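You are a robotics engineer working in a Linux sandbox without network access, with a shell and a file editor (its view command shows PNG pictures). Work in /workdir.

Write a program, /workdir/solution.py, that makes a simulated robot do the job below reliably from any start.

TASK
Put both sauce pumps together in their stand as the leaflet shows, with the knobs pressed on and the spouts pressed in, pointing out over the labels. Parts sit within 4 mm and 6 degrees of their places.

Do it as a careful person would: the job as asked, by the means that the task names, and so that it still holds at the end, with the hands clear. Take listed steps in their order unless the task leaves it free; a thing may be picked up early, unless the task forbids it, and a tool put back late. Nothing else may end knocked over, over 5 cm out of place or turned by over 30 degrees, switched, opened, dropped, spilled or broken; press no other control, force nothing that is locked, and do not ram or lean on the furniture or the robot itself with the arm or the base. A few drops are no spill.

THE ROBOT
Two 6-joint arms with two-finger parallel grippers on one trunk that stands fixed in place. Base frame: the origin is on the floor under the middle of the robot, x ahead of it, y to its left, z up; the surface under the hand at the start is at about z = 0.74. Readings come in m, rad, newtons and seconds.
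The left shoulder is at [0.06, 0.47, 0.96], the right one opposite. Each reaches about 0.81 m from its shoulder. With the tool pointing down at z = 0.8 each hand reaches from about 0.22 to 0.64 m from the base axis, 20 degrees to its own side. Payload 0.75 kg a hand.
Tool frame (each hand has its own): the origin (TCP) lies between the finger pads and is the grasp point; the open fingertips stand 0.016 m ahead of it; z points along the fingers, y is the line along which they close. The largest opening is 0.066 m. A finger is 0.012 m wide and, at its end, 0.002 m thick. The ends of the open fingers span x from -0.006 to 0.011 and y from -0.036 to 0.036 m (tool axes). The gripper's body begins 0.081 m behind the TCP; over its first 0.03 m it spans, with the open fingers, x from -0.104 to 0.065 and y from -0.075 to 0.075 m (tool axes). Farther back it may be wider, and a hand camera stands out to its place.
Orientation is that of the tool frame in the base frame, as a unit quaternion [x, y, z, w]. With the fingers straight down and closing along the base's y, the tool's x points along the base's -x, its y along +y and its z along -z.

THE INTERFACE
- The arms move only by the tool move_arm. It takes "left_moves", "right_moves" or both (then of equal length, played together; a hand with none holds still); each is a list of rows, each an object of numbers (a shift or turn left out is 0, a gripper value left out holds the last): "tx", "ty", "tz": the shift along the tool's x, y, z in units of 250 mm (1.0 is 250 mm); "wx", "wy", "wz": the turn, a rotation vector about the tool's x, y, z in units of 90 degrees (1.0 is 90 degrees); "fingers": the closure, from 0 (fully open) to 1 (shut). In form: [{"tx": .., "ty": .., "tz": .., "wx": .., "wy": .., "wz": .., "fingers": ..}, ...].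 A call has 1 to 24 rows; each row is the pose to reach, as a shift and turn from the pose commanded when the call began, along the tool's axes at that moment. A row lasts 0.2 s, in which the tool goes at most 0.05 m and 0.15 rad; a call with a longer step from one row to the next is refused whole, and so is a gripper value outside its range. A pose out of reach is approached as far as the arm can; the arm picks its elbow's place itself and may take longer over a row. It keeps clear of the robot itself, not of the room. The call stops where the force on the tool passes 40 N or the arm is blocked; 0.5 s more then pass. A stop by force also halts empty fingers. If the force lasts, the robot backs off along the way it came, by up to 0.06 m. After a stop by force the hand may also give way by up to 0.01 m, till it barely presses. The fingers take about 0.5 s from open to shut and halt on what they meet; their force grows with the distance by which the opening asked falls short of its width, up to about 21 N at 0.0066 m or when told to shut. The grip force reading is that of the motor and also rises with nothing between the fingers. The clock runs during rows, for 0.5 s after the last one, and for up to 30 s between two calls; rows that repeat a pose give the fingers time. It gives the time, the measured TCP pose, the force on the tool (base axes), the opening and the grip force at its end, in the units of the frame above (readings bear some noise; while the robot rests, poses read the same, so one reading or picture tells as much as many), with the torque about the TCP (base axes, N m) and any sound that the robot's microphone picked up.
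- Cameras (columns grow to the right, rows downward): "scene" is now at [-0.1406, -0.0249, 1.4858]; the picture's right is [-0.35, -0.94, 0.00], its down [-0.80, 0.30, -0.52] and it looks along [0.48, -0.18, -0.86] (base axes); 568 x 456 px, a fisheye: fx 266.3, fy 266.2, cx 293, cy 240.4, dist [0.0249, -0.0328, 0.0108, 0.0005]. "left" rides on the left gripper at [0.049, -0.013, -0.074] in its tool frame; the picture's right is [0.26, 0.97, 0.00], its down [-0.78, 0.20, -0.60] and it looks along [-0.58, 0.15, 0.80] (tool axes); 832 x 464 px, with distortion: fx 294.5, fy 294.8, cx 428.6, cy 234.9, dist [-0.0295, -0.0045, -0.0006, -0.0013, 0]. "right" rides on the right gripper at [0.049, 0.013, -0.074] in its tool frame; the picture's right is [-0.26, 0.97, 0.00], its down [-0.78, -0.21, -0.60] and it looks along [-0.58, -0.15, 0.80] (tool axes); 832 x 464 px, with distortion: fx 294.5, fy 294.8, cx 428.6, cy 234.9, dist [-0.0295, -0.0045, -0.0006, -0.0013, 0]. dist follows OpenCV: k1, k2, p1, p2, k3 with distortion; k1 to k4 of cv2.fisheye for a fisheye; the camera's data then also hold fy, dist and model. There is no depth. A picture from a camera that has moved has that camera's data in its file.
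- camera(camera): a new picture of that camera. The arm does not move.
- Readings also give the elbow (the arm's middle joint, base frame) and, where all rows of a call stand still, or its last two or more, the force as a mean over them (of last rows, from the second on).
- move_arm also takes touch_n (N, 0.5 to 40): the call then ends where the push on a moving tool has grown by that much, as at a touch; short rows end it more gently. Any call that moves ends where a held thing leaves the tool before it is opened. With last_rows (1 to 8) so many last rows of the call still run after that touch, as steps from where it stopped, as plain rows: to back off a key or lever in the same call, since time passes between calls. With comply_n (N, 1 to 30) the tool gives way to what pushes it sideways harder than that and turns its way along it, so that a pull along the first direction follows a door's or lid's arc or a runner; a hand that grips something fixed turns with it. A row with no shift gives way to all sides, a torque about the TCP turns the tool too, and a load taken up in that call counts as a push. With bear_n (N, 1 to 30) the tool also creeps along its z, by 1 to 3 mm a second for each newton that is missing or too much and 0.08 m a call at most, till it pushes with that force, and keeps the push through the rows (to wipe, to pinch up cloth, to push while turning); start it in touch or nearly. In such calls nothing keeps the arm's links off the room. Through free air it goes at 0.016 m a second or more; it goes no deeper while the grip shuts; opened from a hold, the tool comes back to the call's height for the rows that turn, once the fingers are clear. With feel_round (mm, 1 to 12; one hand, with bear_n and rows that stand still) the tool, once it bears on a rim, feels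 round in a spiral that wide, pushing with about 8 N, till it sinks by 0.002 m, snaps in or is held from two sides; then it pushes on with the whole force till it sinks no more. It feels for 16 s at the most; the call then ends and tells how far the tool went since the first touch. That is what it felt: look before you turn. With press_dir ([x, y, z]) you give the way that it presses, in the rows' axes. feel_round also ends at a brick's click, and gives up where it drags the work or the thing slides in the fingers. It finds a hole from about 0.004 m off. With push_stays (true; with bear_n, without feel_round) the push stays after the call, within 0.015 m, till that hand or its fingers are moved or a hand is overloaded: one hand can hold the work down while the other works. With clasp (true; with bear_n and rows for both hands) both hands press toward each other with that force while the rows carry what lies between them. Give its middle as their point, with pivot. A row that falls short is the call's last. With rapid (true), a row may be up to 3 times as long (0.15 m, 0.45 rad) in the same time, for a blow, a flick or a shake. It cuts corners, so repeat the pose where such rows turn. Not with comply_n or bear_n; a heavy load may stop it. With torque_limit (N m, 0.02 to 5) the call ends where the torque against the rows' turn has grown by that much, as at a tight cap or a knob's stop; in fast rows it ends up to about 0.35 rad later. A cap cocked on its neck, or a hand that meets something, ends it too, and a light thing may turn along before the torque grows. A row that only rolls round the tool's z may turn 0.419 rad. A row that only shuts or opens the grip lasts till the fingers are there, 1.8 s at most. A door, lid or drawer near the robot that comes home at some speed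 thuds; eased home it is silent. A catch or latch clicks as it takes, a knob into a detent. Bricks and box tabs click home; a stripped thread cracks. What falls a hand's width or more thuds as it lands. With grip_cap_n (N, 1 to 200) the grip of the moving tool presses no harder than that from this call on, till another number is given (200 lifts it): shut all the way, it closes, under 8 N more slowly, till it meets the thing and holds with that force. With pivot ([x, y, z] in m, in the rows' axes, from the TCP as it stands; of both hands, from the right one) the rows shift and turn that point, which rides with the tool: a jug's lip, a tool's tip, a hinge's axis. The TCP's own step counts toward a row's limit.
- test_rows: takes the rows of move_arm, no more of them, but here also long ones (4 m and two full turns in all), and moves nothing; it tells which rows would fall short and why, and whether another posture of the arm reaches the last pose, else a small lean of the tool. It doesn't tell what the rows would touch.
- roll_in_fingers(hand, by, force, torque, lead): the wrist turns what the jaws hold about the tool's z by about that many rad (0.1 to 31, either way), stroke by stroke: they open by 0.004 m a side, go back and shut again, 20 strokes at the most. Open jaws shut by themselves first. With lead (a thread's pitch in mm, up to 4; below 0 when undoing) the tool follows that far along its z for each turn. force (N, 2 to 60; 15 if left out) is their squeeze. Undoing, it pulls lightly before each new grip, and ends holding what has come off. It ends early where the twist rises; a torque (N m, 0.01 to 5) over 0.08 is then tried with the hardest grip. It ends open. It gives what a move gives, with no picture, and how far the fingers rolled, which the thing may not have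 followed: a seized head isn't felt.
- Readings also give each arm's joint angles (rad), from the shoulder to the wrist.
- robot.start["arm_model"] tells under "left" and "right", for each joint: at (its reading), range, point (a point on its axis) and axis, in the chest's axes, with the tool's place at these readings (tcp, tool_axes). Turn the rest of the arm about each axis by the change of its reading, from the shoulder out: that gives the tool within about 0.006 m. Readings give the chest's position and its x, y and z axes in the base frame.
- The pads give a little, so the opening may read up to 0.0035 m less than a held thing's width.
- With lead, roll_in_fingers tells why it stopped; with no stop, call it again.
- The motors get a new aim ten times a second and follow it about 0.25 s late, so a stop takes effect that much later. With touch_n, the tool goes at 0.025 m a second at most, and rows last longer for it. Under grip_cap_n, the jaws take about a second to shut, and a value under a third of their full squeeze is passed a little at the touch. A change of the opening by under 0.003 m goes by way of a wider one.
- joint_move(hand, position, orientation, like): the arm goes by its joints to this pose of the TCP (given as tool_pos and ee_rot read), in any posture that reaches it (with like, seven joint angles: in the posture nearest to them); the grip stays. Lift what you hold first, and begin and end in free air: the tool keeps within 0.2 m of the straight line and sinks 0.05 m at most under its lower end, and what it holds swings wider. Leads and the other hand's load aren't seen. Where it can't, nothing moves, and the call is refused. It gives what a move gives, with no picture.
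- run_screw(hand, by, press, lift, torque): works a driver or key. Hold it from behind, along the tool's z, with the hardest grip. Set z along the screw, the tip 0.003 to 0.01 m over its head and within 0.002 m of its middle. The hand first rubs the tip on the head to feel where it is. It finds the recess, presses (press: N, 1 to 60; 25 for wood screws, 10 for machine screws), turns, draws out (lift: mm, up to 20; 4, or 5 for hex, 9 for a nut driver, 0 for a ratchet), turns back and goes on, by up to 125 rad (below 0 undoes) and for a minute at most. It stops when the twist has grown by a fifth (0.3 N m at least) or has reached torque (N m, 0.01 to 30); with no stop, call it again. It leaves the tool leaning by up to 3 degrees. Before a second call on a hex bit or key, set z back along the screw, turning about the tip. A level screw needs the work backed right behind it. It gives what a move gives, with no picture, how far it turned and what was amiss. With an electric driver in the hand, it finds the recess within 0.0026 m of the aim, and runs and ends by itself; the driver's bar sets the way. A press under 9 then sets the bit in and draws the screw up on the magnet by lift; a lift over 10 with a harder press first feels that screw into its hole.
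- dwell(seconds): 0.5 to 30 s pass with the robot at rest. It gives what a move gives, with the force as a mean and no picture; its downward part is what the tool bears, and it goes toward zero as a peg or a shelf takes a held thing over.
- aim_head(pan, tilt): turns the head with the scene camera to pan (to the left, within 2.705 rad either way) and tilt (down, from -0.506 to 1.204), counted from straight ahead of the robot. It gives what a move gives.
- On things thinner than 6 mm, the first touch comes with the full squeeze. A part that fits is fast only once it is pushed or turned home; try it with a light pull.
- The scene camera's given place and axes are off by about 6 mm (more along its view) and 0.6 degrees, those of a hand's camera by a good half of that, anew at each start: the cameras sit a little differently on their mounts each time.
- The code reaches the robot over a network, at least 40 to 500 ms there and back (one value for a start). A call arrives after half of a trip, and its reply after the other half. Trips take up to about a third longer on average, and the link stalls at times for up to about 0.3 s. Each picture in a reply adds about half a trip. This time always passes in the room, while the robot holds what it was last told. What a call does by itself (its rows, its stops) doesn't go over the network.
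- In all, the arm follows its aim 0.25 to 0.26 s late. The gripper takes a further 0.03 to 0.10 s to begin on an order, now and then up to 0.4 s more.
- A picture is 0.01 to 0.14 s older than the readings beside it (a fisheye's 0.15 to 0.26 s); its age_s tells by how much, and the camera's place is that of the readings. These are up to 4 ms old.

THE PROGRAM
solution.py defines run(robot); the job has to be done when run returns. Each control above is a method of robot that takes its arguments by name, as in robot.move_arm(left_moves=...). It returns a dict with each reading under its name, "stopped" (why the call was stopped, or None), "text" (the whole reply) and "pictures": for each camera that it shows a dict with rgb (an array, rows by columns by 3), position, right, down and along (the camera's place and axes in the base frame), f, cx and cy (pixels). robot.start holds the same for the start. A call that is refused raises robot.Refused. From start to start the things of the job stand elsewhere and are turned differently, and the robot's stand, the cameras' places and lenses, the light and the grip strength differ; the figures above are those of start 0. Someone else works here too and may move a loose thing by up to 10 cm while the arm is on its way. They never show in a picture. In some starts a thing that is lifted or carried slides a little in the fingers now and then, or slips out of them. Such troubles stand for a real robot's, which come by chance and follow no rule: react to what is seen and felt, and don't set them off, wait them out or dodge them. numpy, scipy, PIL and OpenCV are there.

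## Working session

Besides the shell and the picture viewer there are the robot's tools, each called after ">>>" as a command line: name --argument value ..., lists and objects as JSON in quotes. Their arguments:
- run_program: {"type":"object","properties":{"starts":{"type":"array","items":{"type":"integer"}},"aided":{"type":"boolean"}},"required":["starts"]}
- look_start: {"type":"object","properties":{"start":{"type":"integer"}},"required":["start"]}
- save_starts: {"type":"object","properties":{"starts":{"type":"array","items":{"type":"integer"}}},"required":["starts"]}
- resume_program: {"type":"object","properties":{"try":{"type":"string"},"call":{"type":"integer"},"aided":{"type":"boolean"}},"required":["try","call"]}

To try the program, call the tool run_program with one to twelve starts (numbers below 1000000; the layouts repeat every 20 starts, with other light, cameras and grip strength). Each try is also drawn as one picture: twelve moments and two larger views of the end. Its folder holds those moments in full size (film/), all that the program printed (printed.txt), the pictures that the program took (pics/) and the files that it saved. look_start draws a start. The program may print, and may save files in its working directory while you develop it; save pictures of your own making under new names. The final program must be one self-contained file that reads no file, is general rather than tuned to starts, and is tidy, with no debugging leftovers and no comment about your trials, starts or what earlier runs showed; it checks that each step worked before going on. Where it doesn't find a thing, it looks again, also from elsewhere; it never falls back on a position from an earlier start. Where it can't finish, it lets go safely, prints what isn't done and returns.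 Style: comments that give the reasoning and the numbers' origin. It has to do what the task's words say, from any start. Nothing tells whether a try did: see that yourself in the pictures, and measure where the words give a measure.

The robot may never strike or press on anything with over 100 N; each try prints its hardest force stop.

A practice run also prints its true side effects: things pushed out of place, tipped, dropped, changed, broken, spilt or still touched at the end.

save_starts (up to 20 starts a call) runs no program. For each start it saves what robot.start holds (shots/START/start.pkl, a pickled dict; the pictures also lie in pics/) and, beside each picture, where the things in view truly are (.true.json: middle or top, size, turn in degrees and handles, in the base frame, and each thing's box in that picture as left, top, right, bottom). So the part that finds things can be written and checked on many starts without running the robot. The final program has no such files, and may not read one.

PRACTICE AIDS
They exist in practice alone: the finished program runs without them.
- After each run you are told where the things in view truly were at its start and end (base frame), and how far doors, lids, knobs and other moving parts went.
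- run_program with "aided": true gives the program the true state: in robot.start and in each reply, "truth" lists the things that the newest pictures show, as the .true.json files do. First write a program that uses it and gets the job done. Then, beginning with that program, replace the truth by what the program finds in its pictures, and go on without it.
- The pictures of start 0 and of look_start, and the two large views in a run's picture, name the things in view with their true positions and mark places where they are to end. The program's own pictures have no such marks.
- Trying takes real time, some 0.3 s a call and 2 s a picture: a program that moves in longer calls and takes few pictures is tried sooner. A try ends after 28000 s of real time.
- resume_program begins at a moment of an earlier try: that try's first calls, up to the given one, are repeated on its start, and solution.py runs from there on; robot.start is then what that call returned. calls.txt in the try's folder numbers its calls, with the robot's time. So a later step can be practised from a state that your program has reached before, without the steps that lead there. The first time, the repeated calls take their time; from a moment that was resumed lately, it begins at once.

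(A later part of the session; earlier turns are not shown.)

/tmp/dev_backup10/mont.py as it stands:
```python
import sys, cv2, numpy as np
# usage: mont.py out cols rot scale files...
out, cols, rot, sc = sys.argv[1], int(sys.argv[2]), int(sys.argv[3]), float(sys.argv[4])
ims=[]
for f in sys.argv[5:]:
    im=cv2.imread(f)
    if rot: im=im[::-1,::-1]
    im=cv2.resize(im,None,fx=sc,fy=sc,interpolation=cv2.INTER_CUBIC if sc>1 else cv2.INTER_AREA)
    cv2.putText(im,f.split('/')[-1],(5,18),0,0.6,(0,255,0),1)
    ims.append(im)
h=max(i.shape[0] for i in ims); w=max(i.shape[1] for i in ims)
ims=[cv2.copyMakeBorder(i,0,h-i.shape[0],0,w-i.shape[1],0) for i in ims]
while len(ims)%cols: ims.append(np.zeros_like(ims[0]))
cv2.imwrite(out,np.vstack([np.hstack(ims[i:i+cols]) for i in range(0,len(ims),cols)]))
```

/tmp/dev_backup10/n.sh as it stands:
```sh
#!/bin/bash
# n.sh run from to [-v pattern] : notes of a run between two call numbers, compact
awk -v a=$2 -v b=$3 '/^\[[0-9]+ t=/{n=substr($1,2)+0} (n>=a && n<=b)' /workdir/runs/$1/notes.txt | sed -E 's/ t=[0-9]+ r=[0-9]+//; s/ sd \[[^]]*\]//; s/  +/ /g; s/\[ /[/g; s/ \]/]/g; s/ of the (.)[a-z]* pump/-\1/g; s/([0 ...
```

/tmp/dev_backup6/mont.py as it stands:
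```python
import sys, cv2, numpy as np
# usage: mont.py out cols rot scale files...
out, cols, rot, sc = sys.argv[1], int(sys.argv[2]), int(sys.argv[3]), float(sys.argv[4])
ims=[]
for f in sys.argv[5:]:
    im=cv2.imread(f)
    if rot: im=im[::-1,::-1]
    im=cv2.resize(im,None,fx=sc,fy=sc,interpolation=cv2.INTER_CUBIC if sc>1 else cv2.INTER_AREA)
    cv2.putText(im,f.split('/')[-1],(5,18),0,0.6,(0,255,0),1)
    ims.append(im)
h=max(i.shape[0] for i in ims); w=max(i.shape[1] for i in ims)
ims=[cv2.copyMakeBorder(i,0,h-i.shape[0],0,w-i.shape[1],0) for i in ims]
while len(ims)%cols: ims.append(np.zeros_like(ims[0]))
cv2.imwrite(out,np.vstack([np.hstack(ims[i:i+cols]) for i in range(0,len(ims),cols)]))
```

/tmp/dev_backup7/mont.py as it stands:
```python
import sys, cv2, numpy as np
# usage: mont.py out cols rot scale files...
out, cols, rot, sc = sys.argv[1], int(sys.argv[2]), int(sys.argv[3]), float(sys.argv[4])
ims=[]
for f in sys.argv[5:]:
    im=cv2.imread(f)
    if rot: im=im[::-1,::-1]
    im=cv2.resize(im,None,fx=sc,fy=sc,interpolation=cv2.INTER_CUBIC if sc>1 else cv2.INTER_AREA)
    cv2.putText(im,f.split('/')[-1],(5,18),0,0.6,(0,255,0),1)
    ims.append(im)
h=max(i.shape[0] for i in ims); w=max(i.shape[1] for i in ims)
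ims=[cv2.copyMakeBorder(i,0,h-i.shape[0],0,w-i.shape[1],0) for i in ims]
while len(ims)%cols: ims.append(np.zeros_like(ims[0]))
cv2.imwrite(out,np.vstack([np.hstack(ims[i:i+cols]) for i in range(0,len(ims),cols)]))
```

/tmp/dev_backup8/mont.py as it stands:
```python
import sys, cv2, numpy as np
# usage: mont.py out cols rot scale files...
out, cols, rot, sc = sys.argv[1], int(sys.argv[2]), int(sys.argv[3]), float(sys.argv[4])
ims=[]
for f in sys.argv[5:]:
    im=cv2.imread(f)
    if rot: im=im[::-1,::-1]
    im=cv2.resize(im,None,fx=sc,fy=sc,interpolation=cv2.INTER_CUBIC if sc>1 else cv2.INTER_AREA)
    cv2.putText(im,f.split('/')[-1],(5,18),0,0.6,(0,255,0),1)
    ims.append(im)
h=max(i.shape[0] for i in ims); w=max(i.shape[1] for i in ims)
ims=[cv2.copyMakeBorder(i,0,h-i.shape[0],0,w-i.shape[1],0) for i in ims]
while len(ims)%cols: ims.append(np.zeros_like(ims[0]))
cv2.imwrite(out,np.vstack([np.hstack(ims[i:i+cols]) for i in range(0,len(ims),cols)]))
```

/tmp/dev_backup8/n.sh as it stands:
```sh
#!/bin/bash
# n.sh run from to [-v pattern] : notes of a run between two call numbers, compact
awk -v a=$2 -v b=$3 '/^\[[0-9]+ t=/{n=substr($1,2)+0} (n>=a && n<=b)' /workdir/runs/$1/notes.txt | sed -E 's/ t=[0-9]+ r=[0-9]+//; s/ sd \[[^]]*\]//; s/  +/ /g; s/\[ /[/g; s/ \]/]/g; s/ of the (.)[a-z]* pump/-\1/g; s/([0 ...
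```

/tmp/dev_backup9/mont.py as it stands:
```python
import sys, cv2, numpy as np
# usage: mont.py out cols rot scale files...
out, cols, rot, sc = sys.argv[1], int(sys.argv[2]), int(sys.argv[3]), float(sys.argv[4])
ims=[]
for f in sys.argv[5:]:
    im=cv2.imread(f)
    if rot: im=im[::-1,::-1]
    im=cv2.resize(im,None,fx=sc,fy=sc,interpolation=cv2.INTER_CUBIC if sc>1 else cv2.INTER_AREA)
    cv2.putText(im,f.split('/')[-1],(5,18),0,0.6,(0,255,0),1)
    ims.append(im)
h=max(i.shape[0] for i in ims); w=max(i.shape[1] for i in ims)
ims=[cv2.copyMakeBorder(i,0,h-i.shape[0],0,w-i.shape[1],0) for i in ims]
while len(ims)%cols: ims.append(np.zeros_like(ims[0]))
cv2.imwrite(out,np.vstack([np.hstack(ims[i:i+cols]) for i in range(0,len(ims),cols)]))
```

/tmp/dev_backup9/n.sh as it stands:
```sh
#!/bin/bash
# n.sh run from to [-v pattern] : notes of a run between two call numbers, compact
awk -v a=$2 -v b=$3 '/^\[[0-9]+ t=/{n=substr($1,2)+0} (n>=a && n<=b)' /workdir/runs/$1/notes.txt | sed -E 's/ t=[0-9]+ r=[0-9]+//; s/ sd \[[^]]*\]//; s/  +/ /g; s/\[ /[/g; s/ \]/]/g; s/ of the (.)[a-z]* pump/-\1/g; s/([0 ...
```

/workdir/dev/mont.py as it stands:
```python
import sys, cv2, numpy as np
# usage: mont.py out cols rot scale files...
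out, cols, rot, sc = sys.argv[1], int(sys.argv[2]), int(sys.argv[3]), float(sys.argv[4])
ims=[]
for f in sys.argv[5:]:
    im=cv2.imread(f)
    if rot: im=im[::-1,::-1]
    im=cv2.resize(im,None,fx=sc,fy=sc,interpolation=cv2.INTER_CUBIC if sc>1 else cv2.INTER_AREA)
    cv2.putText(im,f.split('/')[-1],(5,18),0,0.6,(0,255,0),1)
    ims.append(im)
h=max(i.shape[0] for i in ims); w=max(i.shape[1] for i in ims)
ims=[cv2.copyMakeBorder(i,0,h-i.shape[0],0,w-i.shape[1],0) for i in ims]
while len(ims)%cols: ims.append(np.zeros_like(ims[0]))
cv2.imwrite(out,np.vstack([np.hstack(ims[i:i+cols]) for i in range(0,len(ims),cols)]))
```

View /workdir/m1.png

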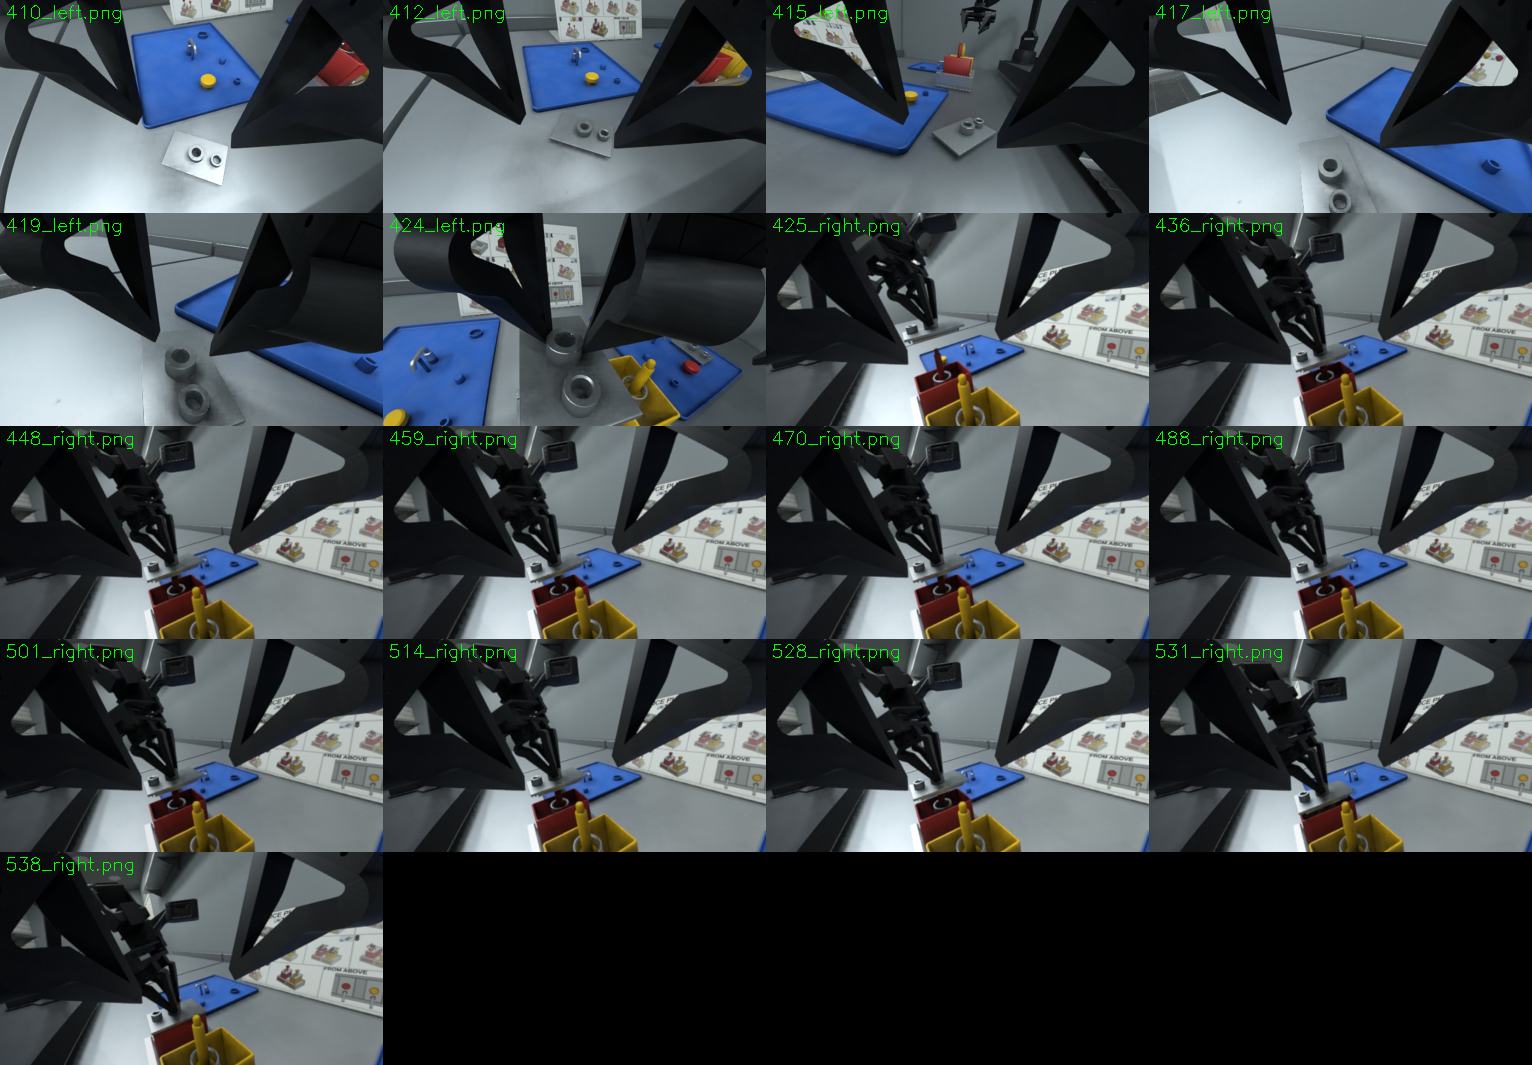

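View /workdir/m2.png

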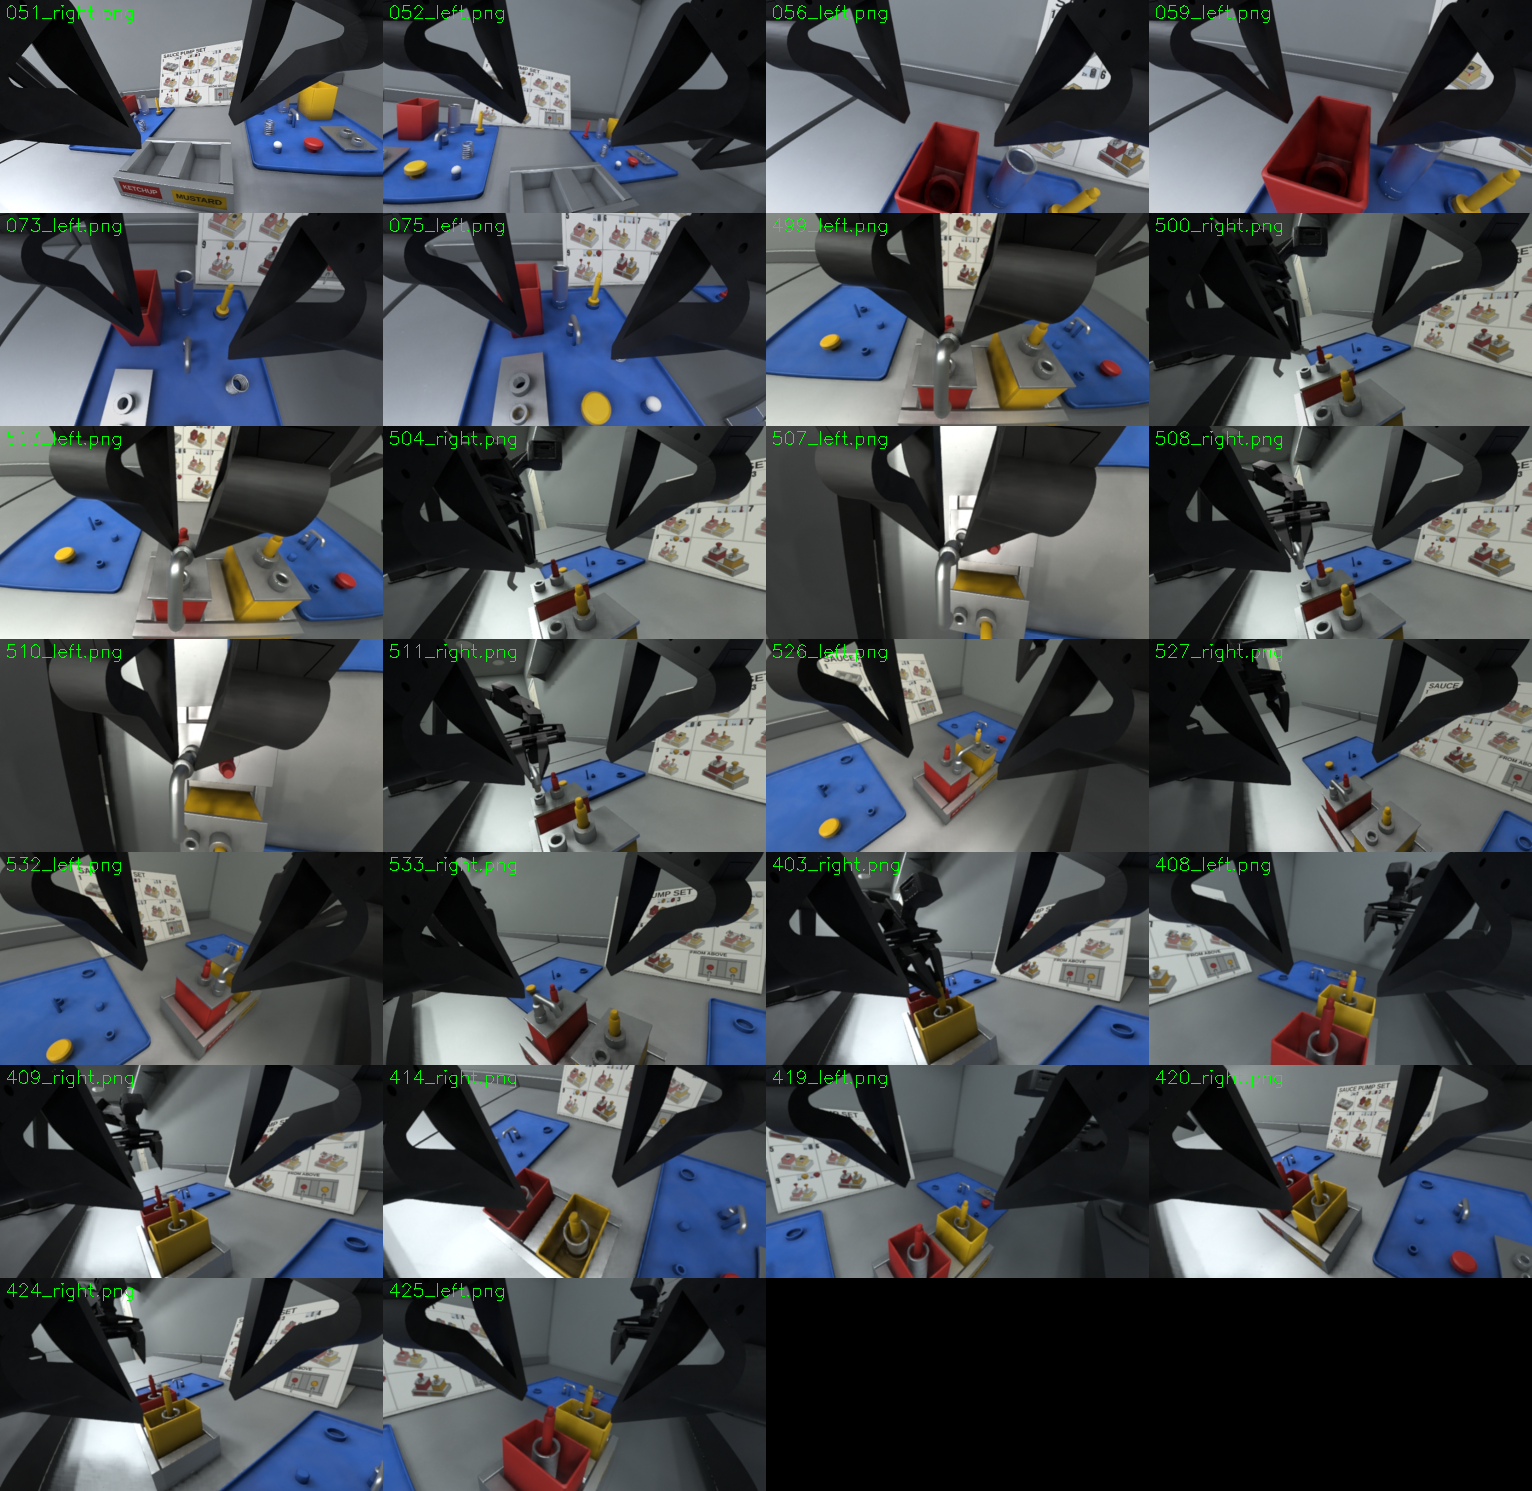

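```bash
cd /workdir && sh dev/n.sh 031_start143 372 450 'hand|needed|grip|File|~~|\^\^|Traceback|return|self\.|raise' | cut -c1-150 | head -90; grep -n "def piston_mesh" -A5 dev/c_parts.py; grep -n "def lid_mesh" -A10 dev/c_parts.py
```

```text
[372] lid-r [0.2 -0.0 0.2 0. -0.0 -0.1] [0.8 254.9]
[373] reach [1. -0.4 1.4]
[373] at grasp [1. -0.4 1.4 -0.1 -0.2 0.]
[374] gap 0.0228 moved [1. -0.5 1.4 -0.1 -0.2 0.]
[375] lifted, gap 0.0227
[378] seen [-3.3 -1.4 26.0] [0.8 0.0 0.6] pad [2.7 -3.4 23.9]
[379] down 0.0 [-0.8 0.5 -0.6] [4.2 -7.1 -0.7]
[381] seen [-1.2 -0.4 6.3] [0.2 0.0 0.0] pad [2.8 -3.4 23.8]
[382] reach [0.1 0.8 -1.8]
[383] down 4.6 [-0.2 0.8 1.5] [-1.7 2.5 0.]
[384] down 0.0 [-0.7 1.4 -3.7] [-3.1 3.5 -1.1]
[385] down 0.0 [1.6 -1.9 7.5] [0.6 -0.9 8.8]
[387] seen [-1.3 -1.7 -15.4] [-0.6 -0.7 0.6] pad [2.8 -3.5 23.8]
[389] down 0.0 [0.2 0.0 -0.8] [-3.4 5.7 -2.7]
[391] seen [4.9 -1.6 6.9] [0.2 -0.3 0.2] pad [2.8 -3.5 23.6]
[392] reach [0.4 0.3 -1.2]
[393] down 4.9 [0.3 0.5 3.5] [6. -7.6 -0.5]
[394] down 0.0 [-0.3 0.6 0.5] [1.9 -3.2 0.6]
[395] down 7.8 [-0.2 0.3 7.7] [0.3 -0.3 0.6]
[396] down 0.0 [1.2 -1.7 7.0] [-1.5 2.1 9.5]
[398] seen [-0.3 3.0 -15.7] [-1.1 -0.6 0.6] pad [2.8 -3.6 23.5]
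[400] down 0.0 [0.4 0.8 -0.3] [-3.7 5.6 -1.6]
[402] seen [1.9 -3.2 7.3] [0.1 -0.0 -0.0] pad [2.8 -3.6 23.6]
[403] reach [0.3 0.4 -0.2]
[404] down 5.4 [0.2 0.7 4.0] [0.4 0.1 0.]
[405] down 0.0 [-0.2 1.0 -1.3] [0.2 0. 0.]
[406] down 0.0 [1.4 -1.3 6.7] [-1.1 1.5 7.9]
[408] seen [-1.3 -2.0 -15.4] [-1.0 -0.5 0.4] pad [2.8 -3.6 23.6]
[410] down 0.0 [-0.4 0.6 -0.1] [-4.1 5.4 -1.6]
[412] seen [1.9 -0.3 6.5] [-0.0 -0.0 -0.3] pad [2.8 -3.5 23.6]
[413] reach [0.3 -0.0 -0.2]
[414] down 5.4 [-0.5 0.3 3.7] [4.9 -7.1 -0.9]
[415] down 0.0 [-0.5 1.1 -2.2] [-0.5 1.7 -0.6]
[416] down 0.0 [0.9 -1.8 6.6] [1. -0.5 6.2]
[418] seen [-0.4 3.1 -15.5] [-0.9 -0.3 0.1] pad [2.8 -3.6 23.5]
[418] TROUBLE 1 the lid-r does not enter the piston-r
 Fitting(bench, arm, yaw_of(inv(part.base.T) @ goal)).carry_out()
<run_path>.Trouble: the lid-r does not enter the piston-r

[418] truth red jar [1 49 55] t0 z8-103; barrel [1 48 56] t0 z12-100; spring [2 49 52] t1 z34-70; red piston [2 47 111] t2 z70-151; lid [3 49 147] t1 
[418] all 
[423] hunt lid-r 49 trials [0.6 0.6 0.6 0.5 0.5 0.2 0.3 0.3 0.2] 0.6 [400.6 -7.8 918.7] [1.2 0.9]
[423] ===== lid-r
[423] plan left lean 15.0 [-0.9 0.8 0.7 0.0 1.2 -0.1] [-0.9 0.9 0.8 0.0 1.0 -0.1]
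[426] seen [-0.7 0.6 24.0] [0.0 -0.2 0.1] pad [2.8 -3.5 23.6]
[427] down 0.0 [0.1 0.2 -0.7] [-0.4 0.1 0.6]
[429] seen [0.3 -0.0 5.8] [-0.1 0.0 0.2] pad [2.8 -3.5 23.7]
[430] reach [0.4 0.3 -0.8]
[431] down 5.1 [0.3 0.5 5.9] [1.7 -2.6 0.1]
[432] down 0.0 [0.3 0.3 -0.3] [0.8 0.1 1.1]
[433] down 0.0 [-0.5 0.3 -1.0] [1.3 0.2 -0.2]
[435] seen [-0.3 0.9 -24.0] [0.1 -0.1 -0.0] pad [2.8 -3.5 23.7]
[436] down 0.0 [-0.8 0.7 0.3] [0.7 -0.3 1.2]
[438] seen [-0.6 0.8 7.4] [-0.0 -0.1 0.1] pad [2.8 -3.5 23.7]
[439] reach [0.4 -0.1 -0.7]
[440] down 5.1 [0.1 0.1 4.3] [0.2 -1.8 0.7]
[441] down 0.0 [-0.3 0.6 0.3] [0.8 -0.6 3.9]
[442] down 0.0 [-0.2 0.2 2.2] [-3.3 5.4 0.8]
[445] seen [-0.3 0.3 -6.8] [0.3 0.0 0.2] pad [2.8 -3.6 23.7]
[445] above seat [-0.3 0.3 0.1]
60:def piston_mesh(colour):
61-    return Mesh((colour, lathe([(0, 0), (12, 0), (12, 18), (5.9, 18), (5.9, 71.5), (3.9, 72),
62-                                (3.9, 79.7), (2.6, 81), (0, 81)])))
63-
64-
65-def lid_mesh(_):
65:def lid_mesh(_):
66-    plate = block((-46.2, 46.2, -29.4, 29.4, 7), (-46.2, 46.2, -29.4, 29.4, 10.7))
67-    # Four wedges underneath lead the lid into the jar from up to 3 mm off.
68-    wedges = [block((-36.2, 36.2, 22.1, 22.5, 0), (-36.2, 36.2, 22.1, 25, 7)),
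69-              block((38.8, 39.2, -19.2, 19.2, 0), (38.8, 42, -19.2, 19.2, 7))]
70-    wedges += [np.array(wedge) * [-1, -1, 1] for wedge in wedges]
71-    guide = lathe([(12, 9), (12, 24.7), (6.9, 24.7), (6.9, 10.7)])
72-    socket = lathe([(8.9, 9), (8.9, 22.9), (6.2, 22.9), (4.6, 21.2), (4.6, 13), (0, 13)], -31.2)
73-    return Mesh(*[(STEEL, rings) for rings in (plate, *wedges, guide, socket)])
74-
75-
```

```bash
cd /workdir && sel(){ ls runs/036_start$1/pics/*$4.png | awk -F/ -v a=$2 -v b=$3 '{split($4,x,"_"); if (x[1]>=a && x[1]<=b) print}'; }; python dev/mont.py m1.png 4 1 0.46 $(sel 193 380 410 left | tail -4) $(sel 200 15 31 right | tail -4); cmp solution.py /tmp/solution_final_v6.py && cmp solution.py runs/036_start207/solution.py && echo "solution.py is the tested build"; grep -nE "^(import|from) " solution.py; grep -niE "open\(|pickle|truth|# dev|note\(|earlier run|start [0-9]+|debug" solution.py; sed -n 1,28p solution.py
```

```text
solution.py is the tested build
19:import contextlib
20:import copy
21:import functools
22:from collections import namedtuple
24:import cv2
25:import numpy as np
26:from scipy.linalg import block_diag
27:from scipy.spatial import cKDTree
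28:from scipy.spatial.transform import Rotation
"""Put two sauce pumps together in their stand.

The leaflet's order is: jars (red on the left), barrels, balls, springs, pistons, lids, spouts, knobs.

The parts fit with about a millimetre to spare, while the hands lie several millimetres and degrees from
their readings. So the program keeps a model of the bench, with a shape for each thing, and measures by
fitting that model's edges to the hands' pictures. Each picture also teaches it the joints' offsets.

1. Survey: find the trays and the stand, and the cameras' true places.
2. Draw the stand within easy reach of both hands.
3. For each part, one hand fetches it while the other watches from the side. The part is lined up
   before each narrow place, lowered, pressed home if it snaps in, let go and then inspected.
4. Push the stand back to where it stood, inspect both pumps once more, and park the hands.

A step that fails raises Trouble. The program then looks for what has slipped or been moved, and takes
the step again from where things are.
"""

import contextlib
import copy
import functools
from collections import namedtuple

import cv2
import numpy as np
from scipy.linalg import block_diag
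from scipy.spatial import cKDTree
from scipy.spatial.transform import Rotation
```

View /workdir/m1.png

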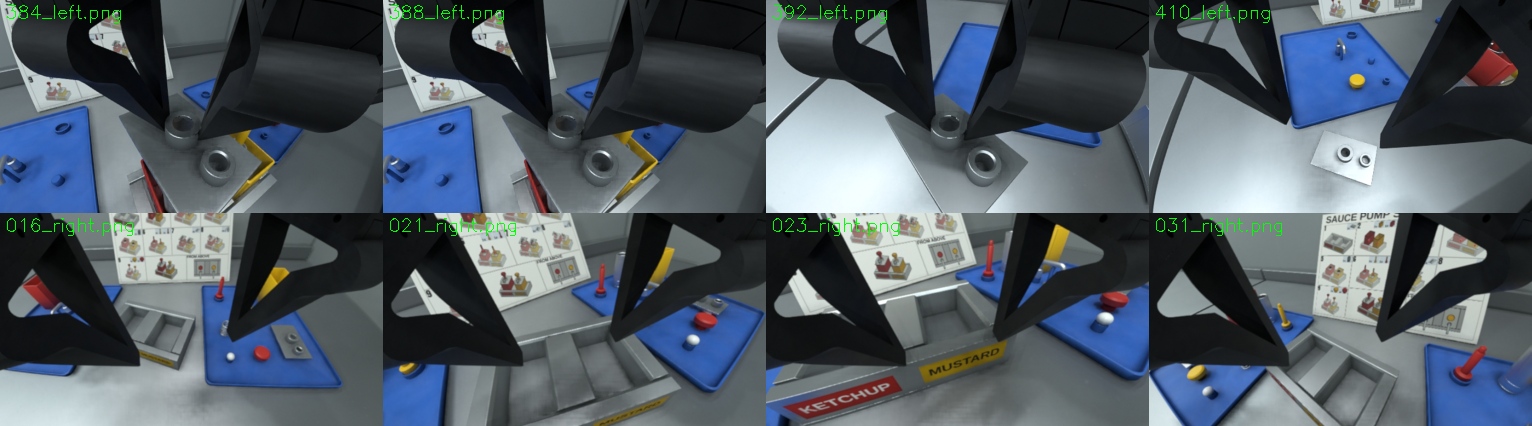

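```bash
cd /workdir && A=($(ls runs/036_start193/pics/*.png)); B=($(ls runs/034_start173/pics/*.png)); echo ${A[@]:114:12} | sed 's#runs/036_start193/pics/##g'; python dev/mont.py m1.png 3 1 0.62 ${A[117]} ${A[118]} ${A[119]} ${B[122]} ${B[123]} ${B[124]}
```

```text
370_left.png 371_right.png 375_left.png 377_left.png 382_left.png 383_right.png 384_left.png 385_right.png 388_left.png 389_right.png 392_left.png 410_left.png
```

View /workdir/m1.png

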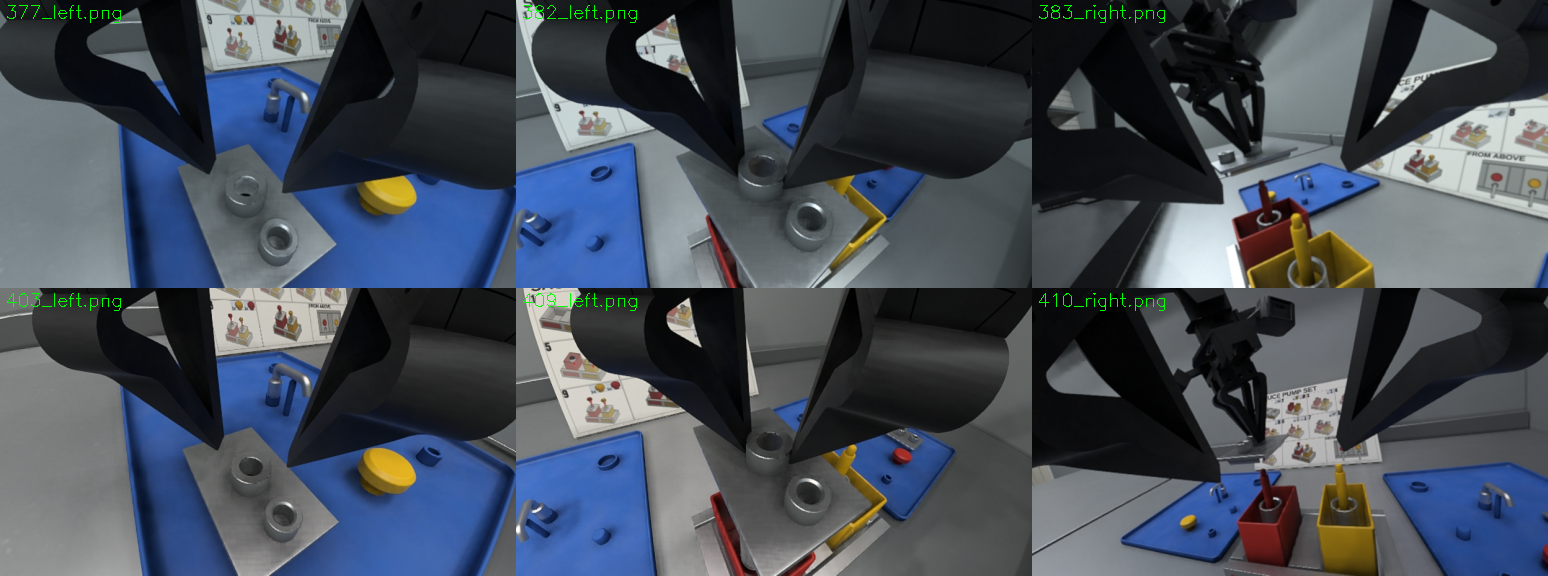

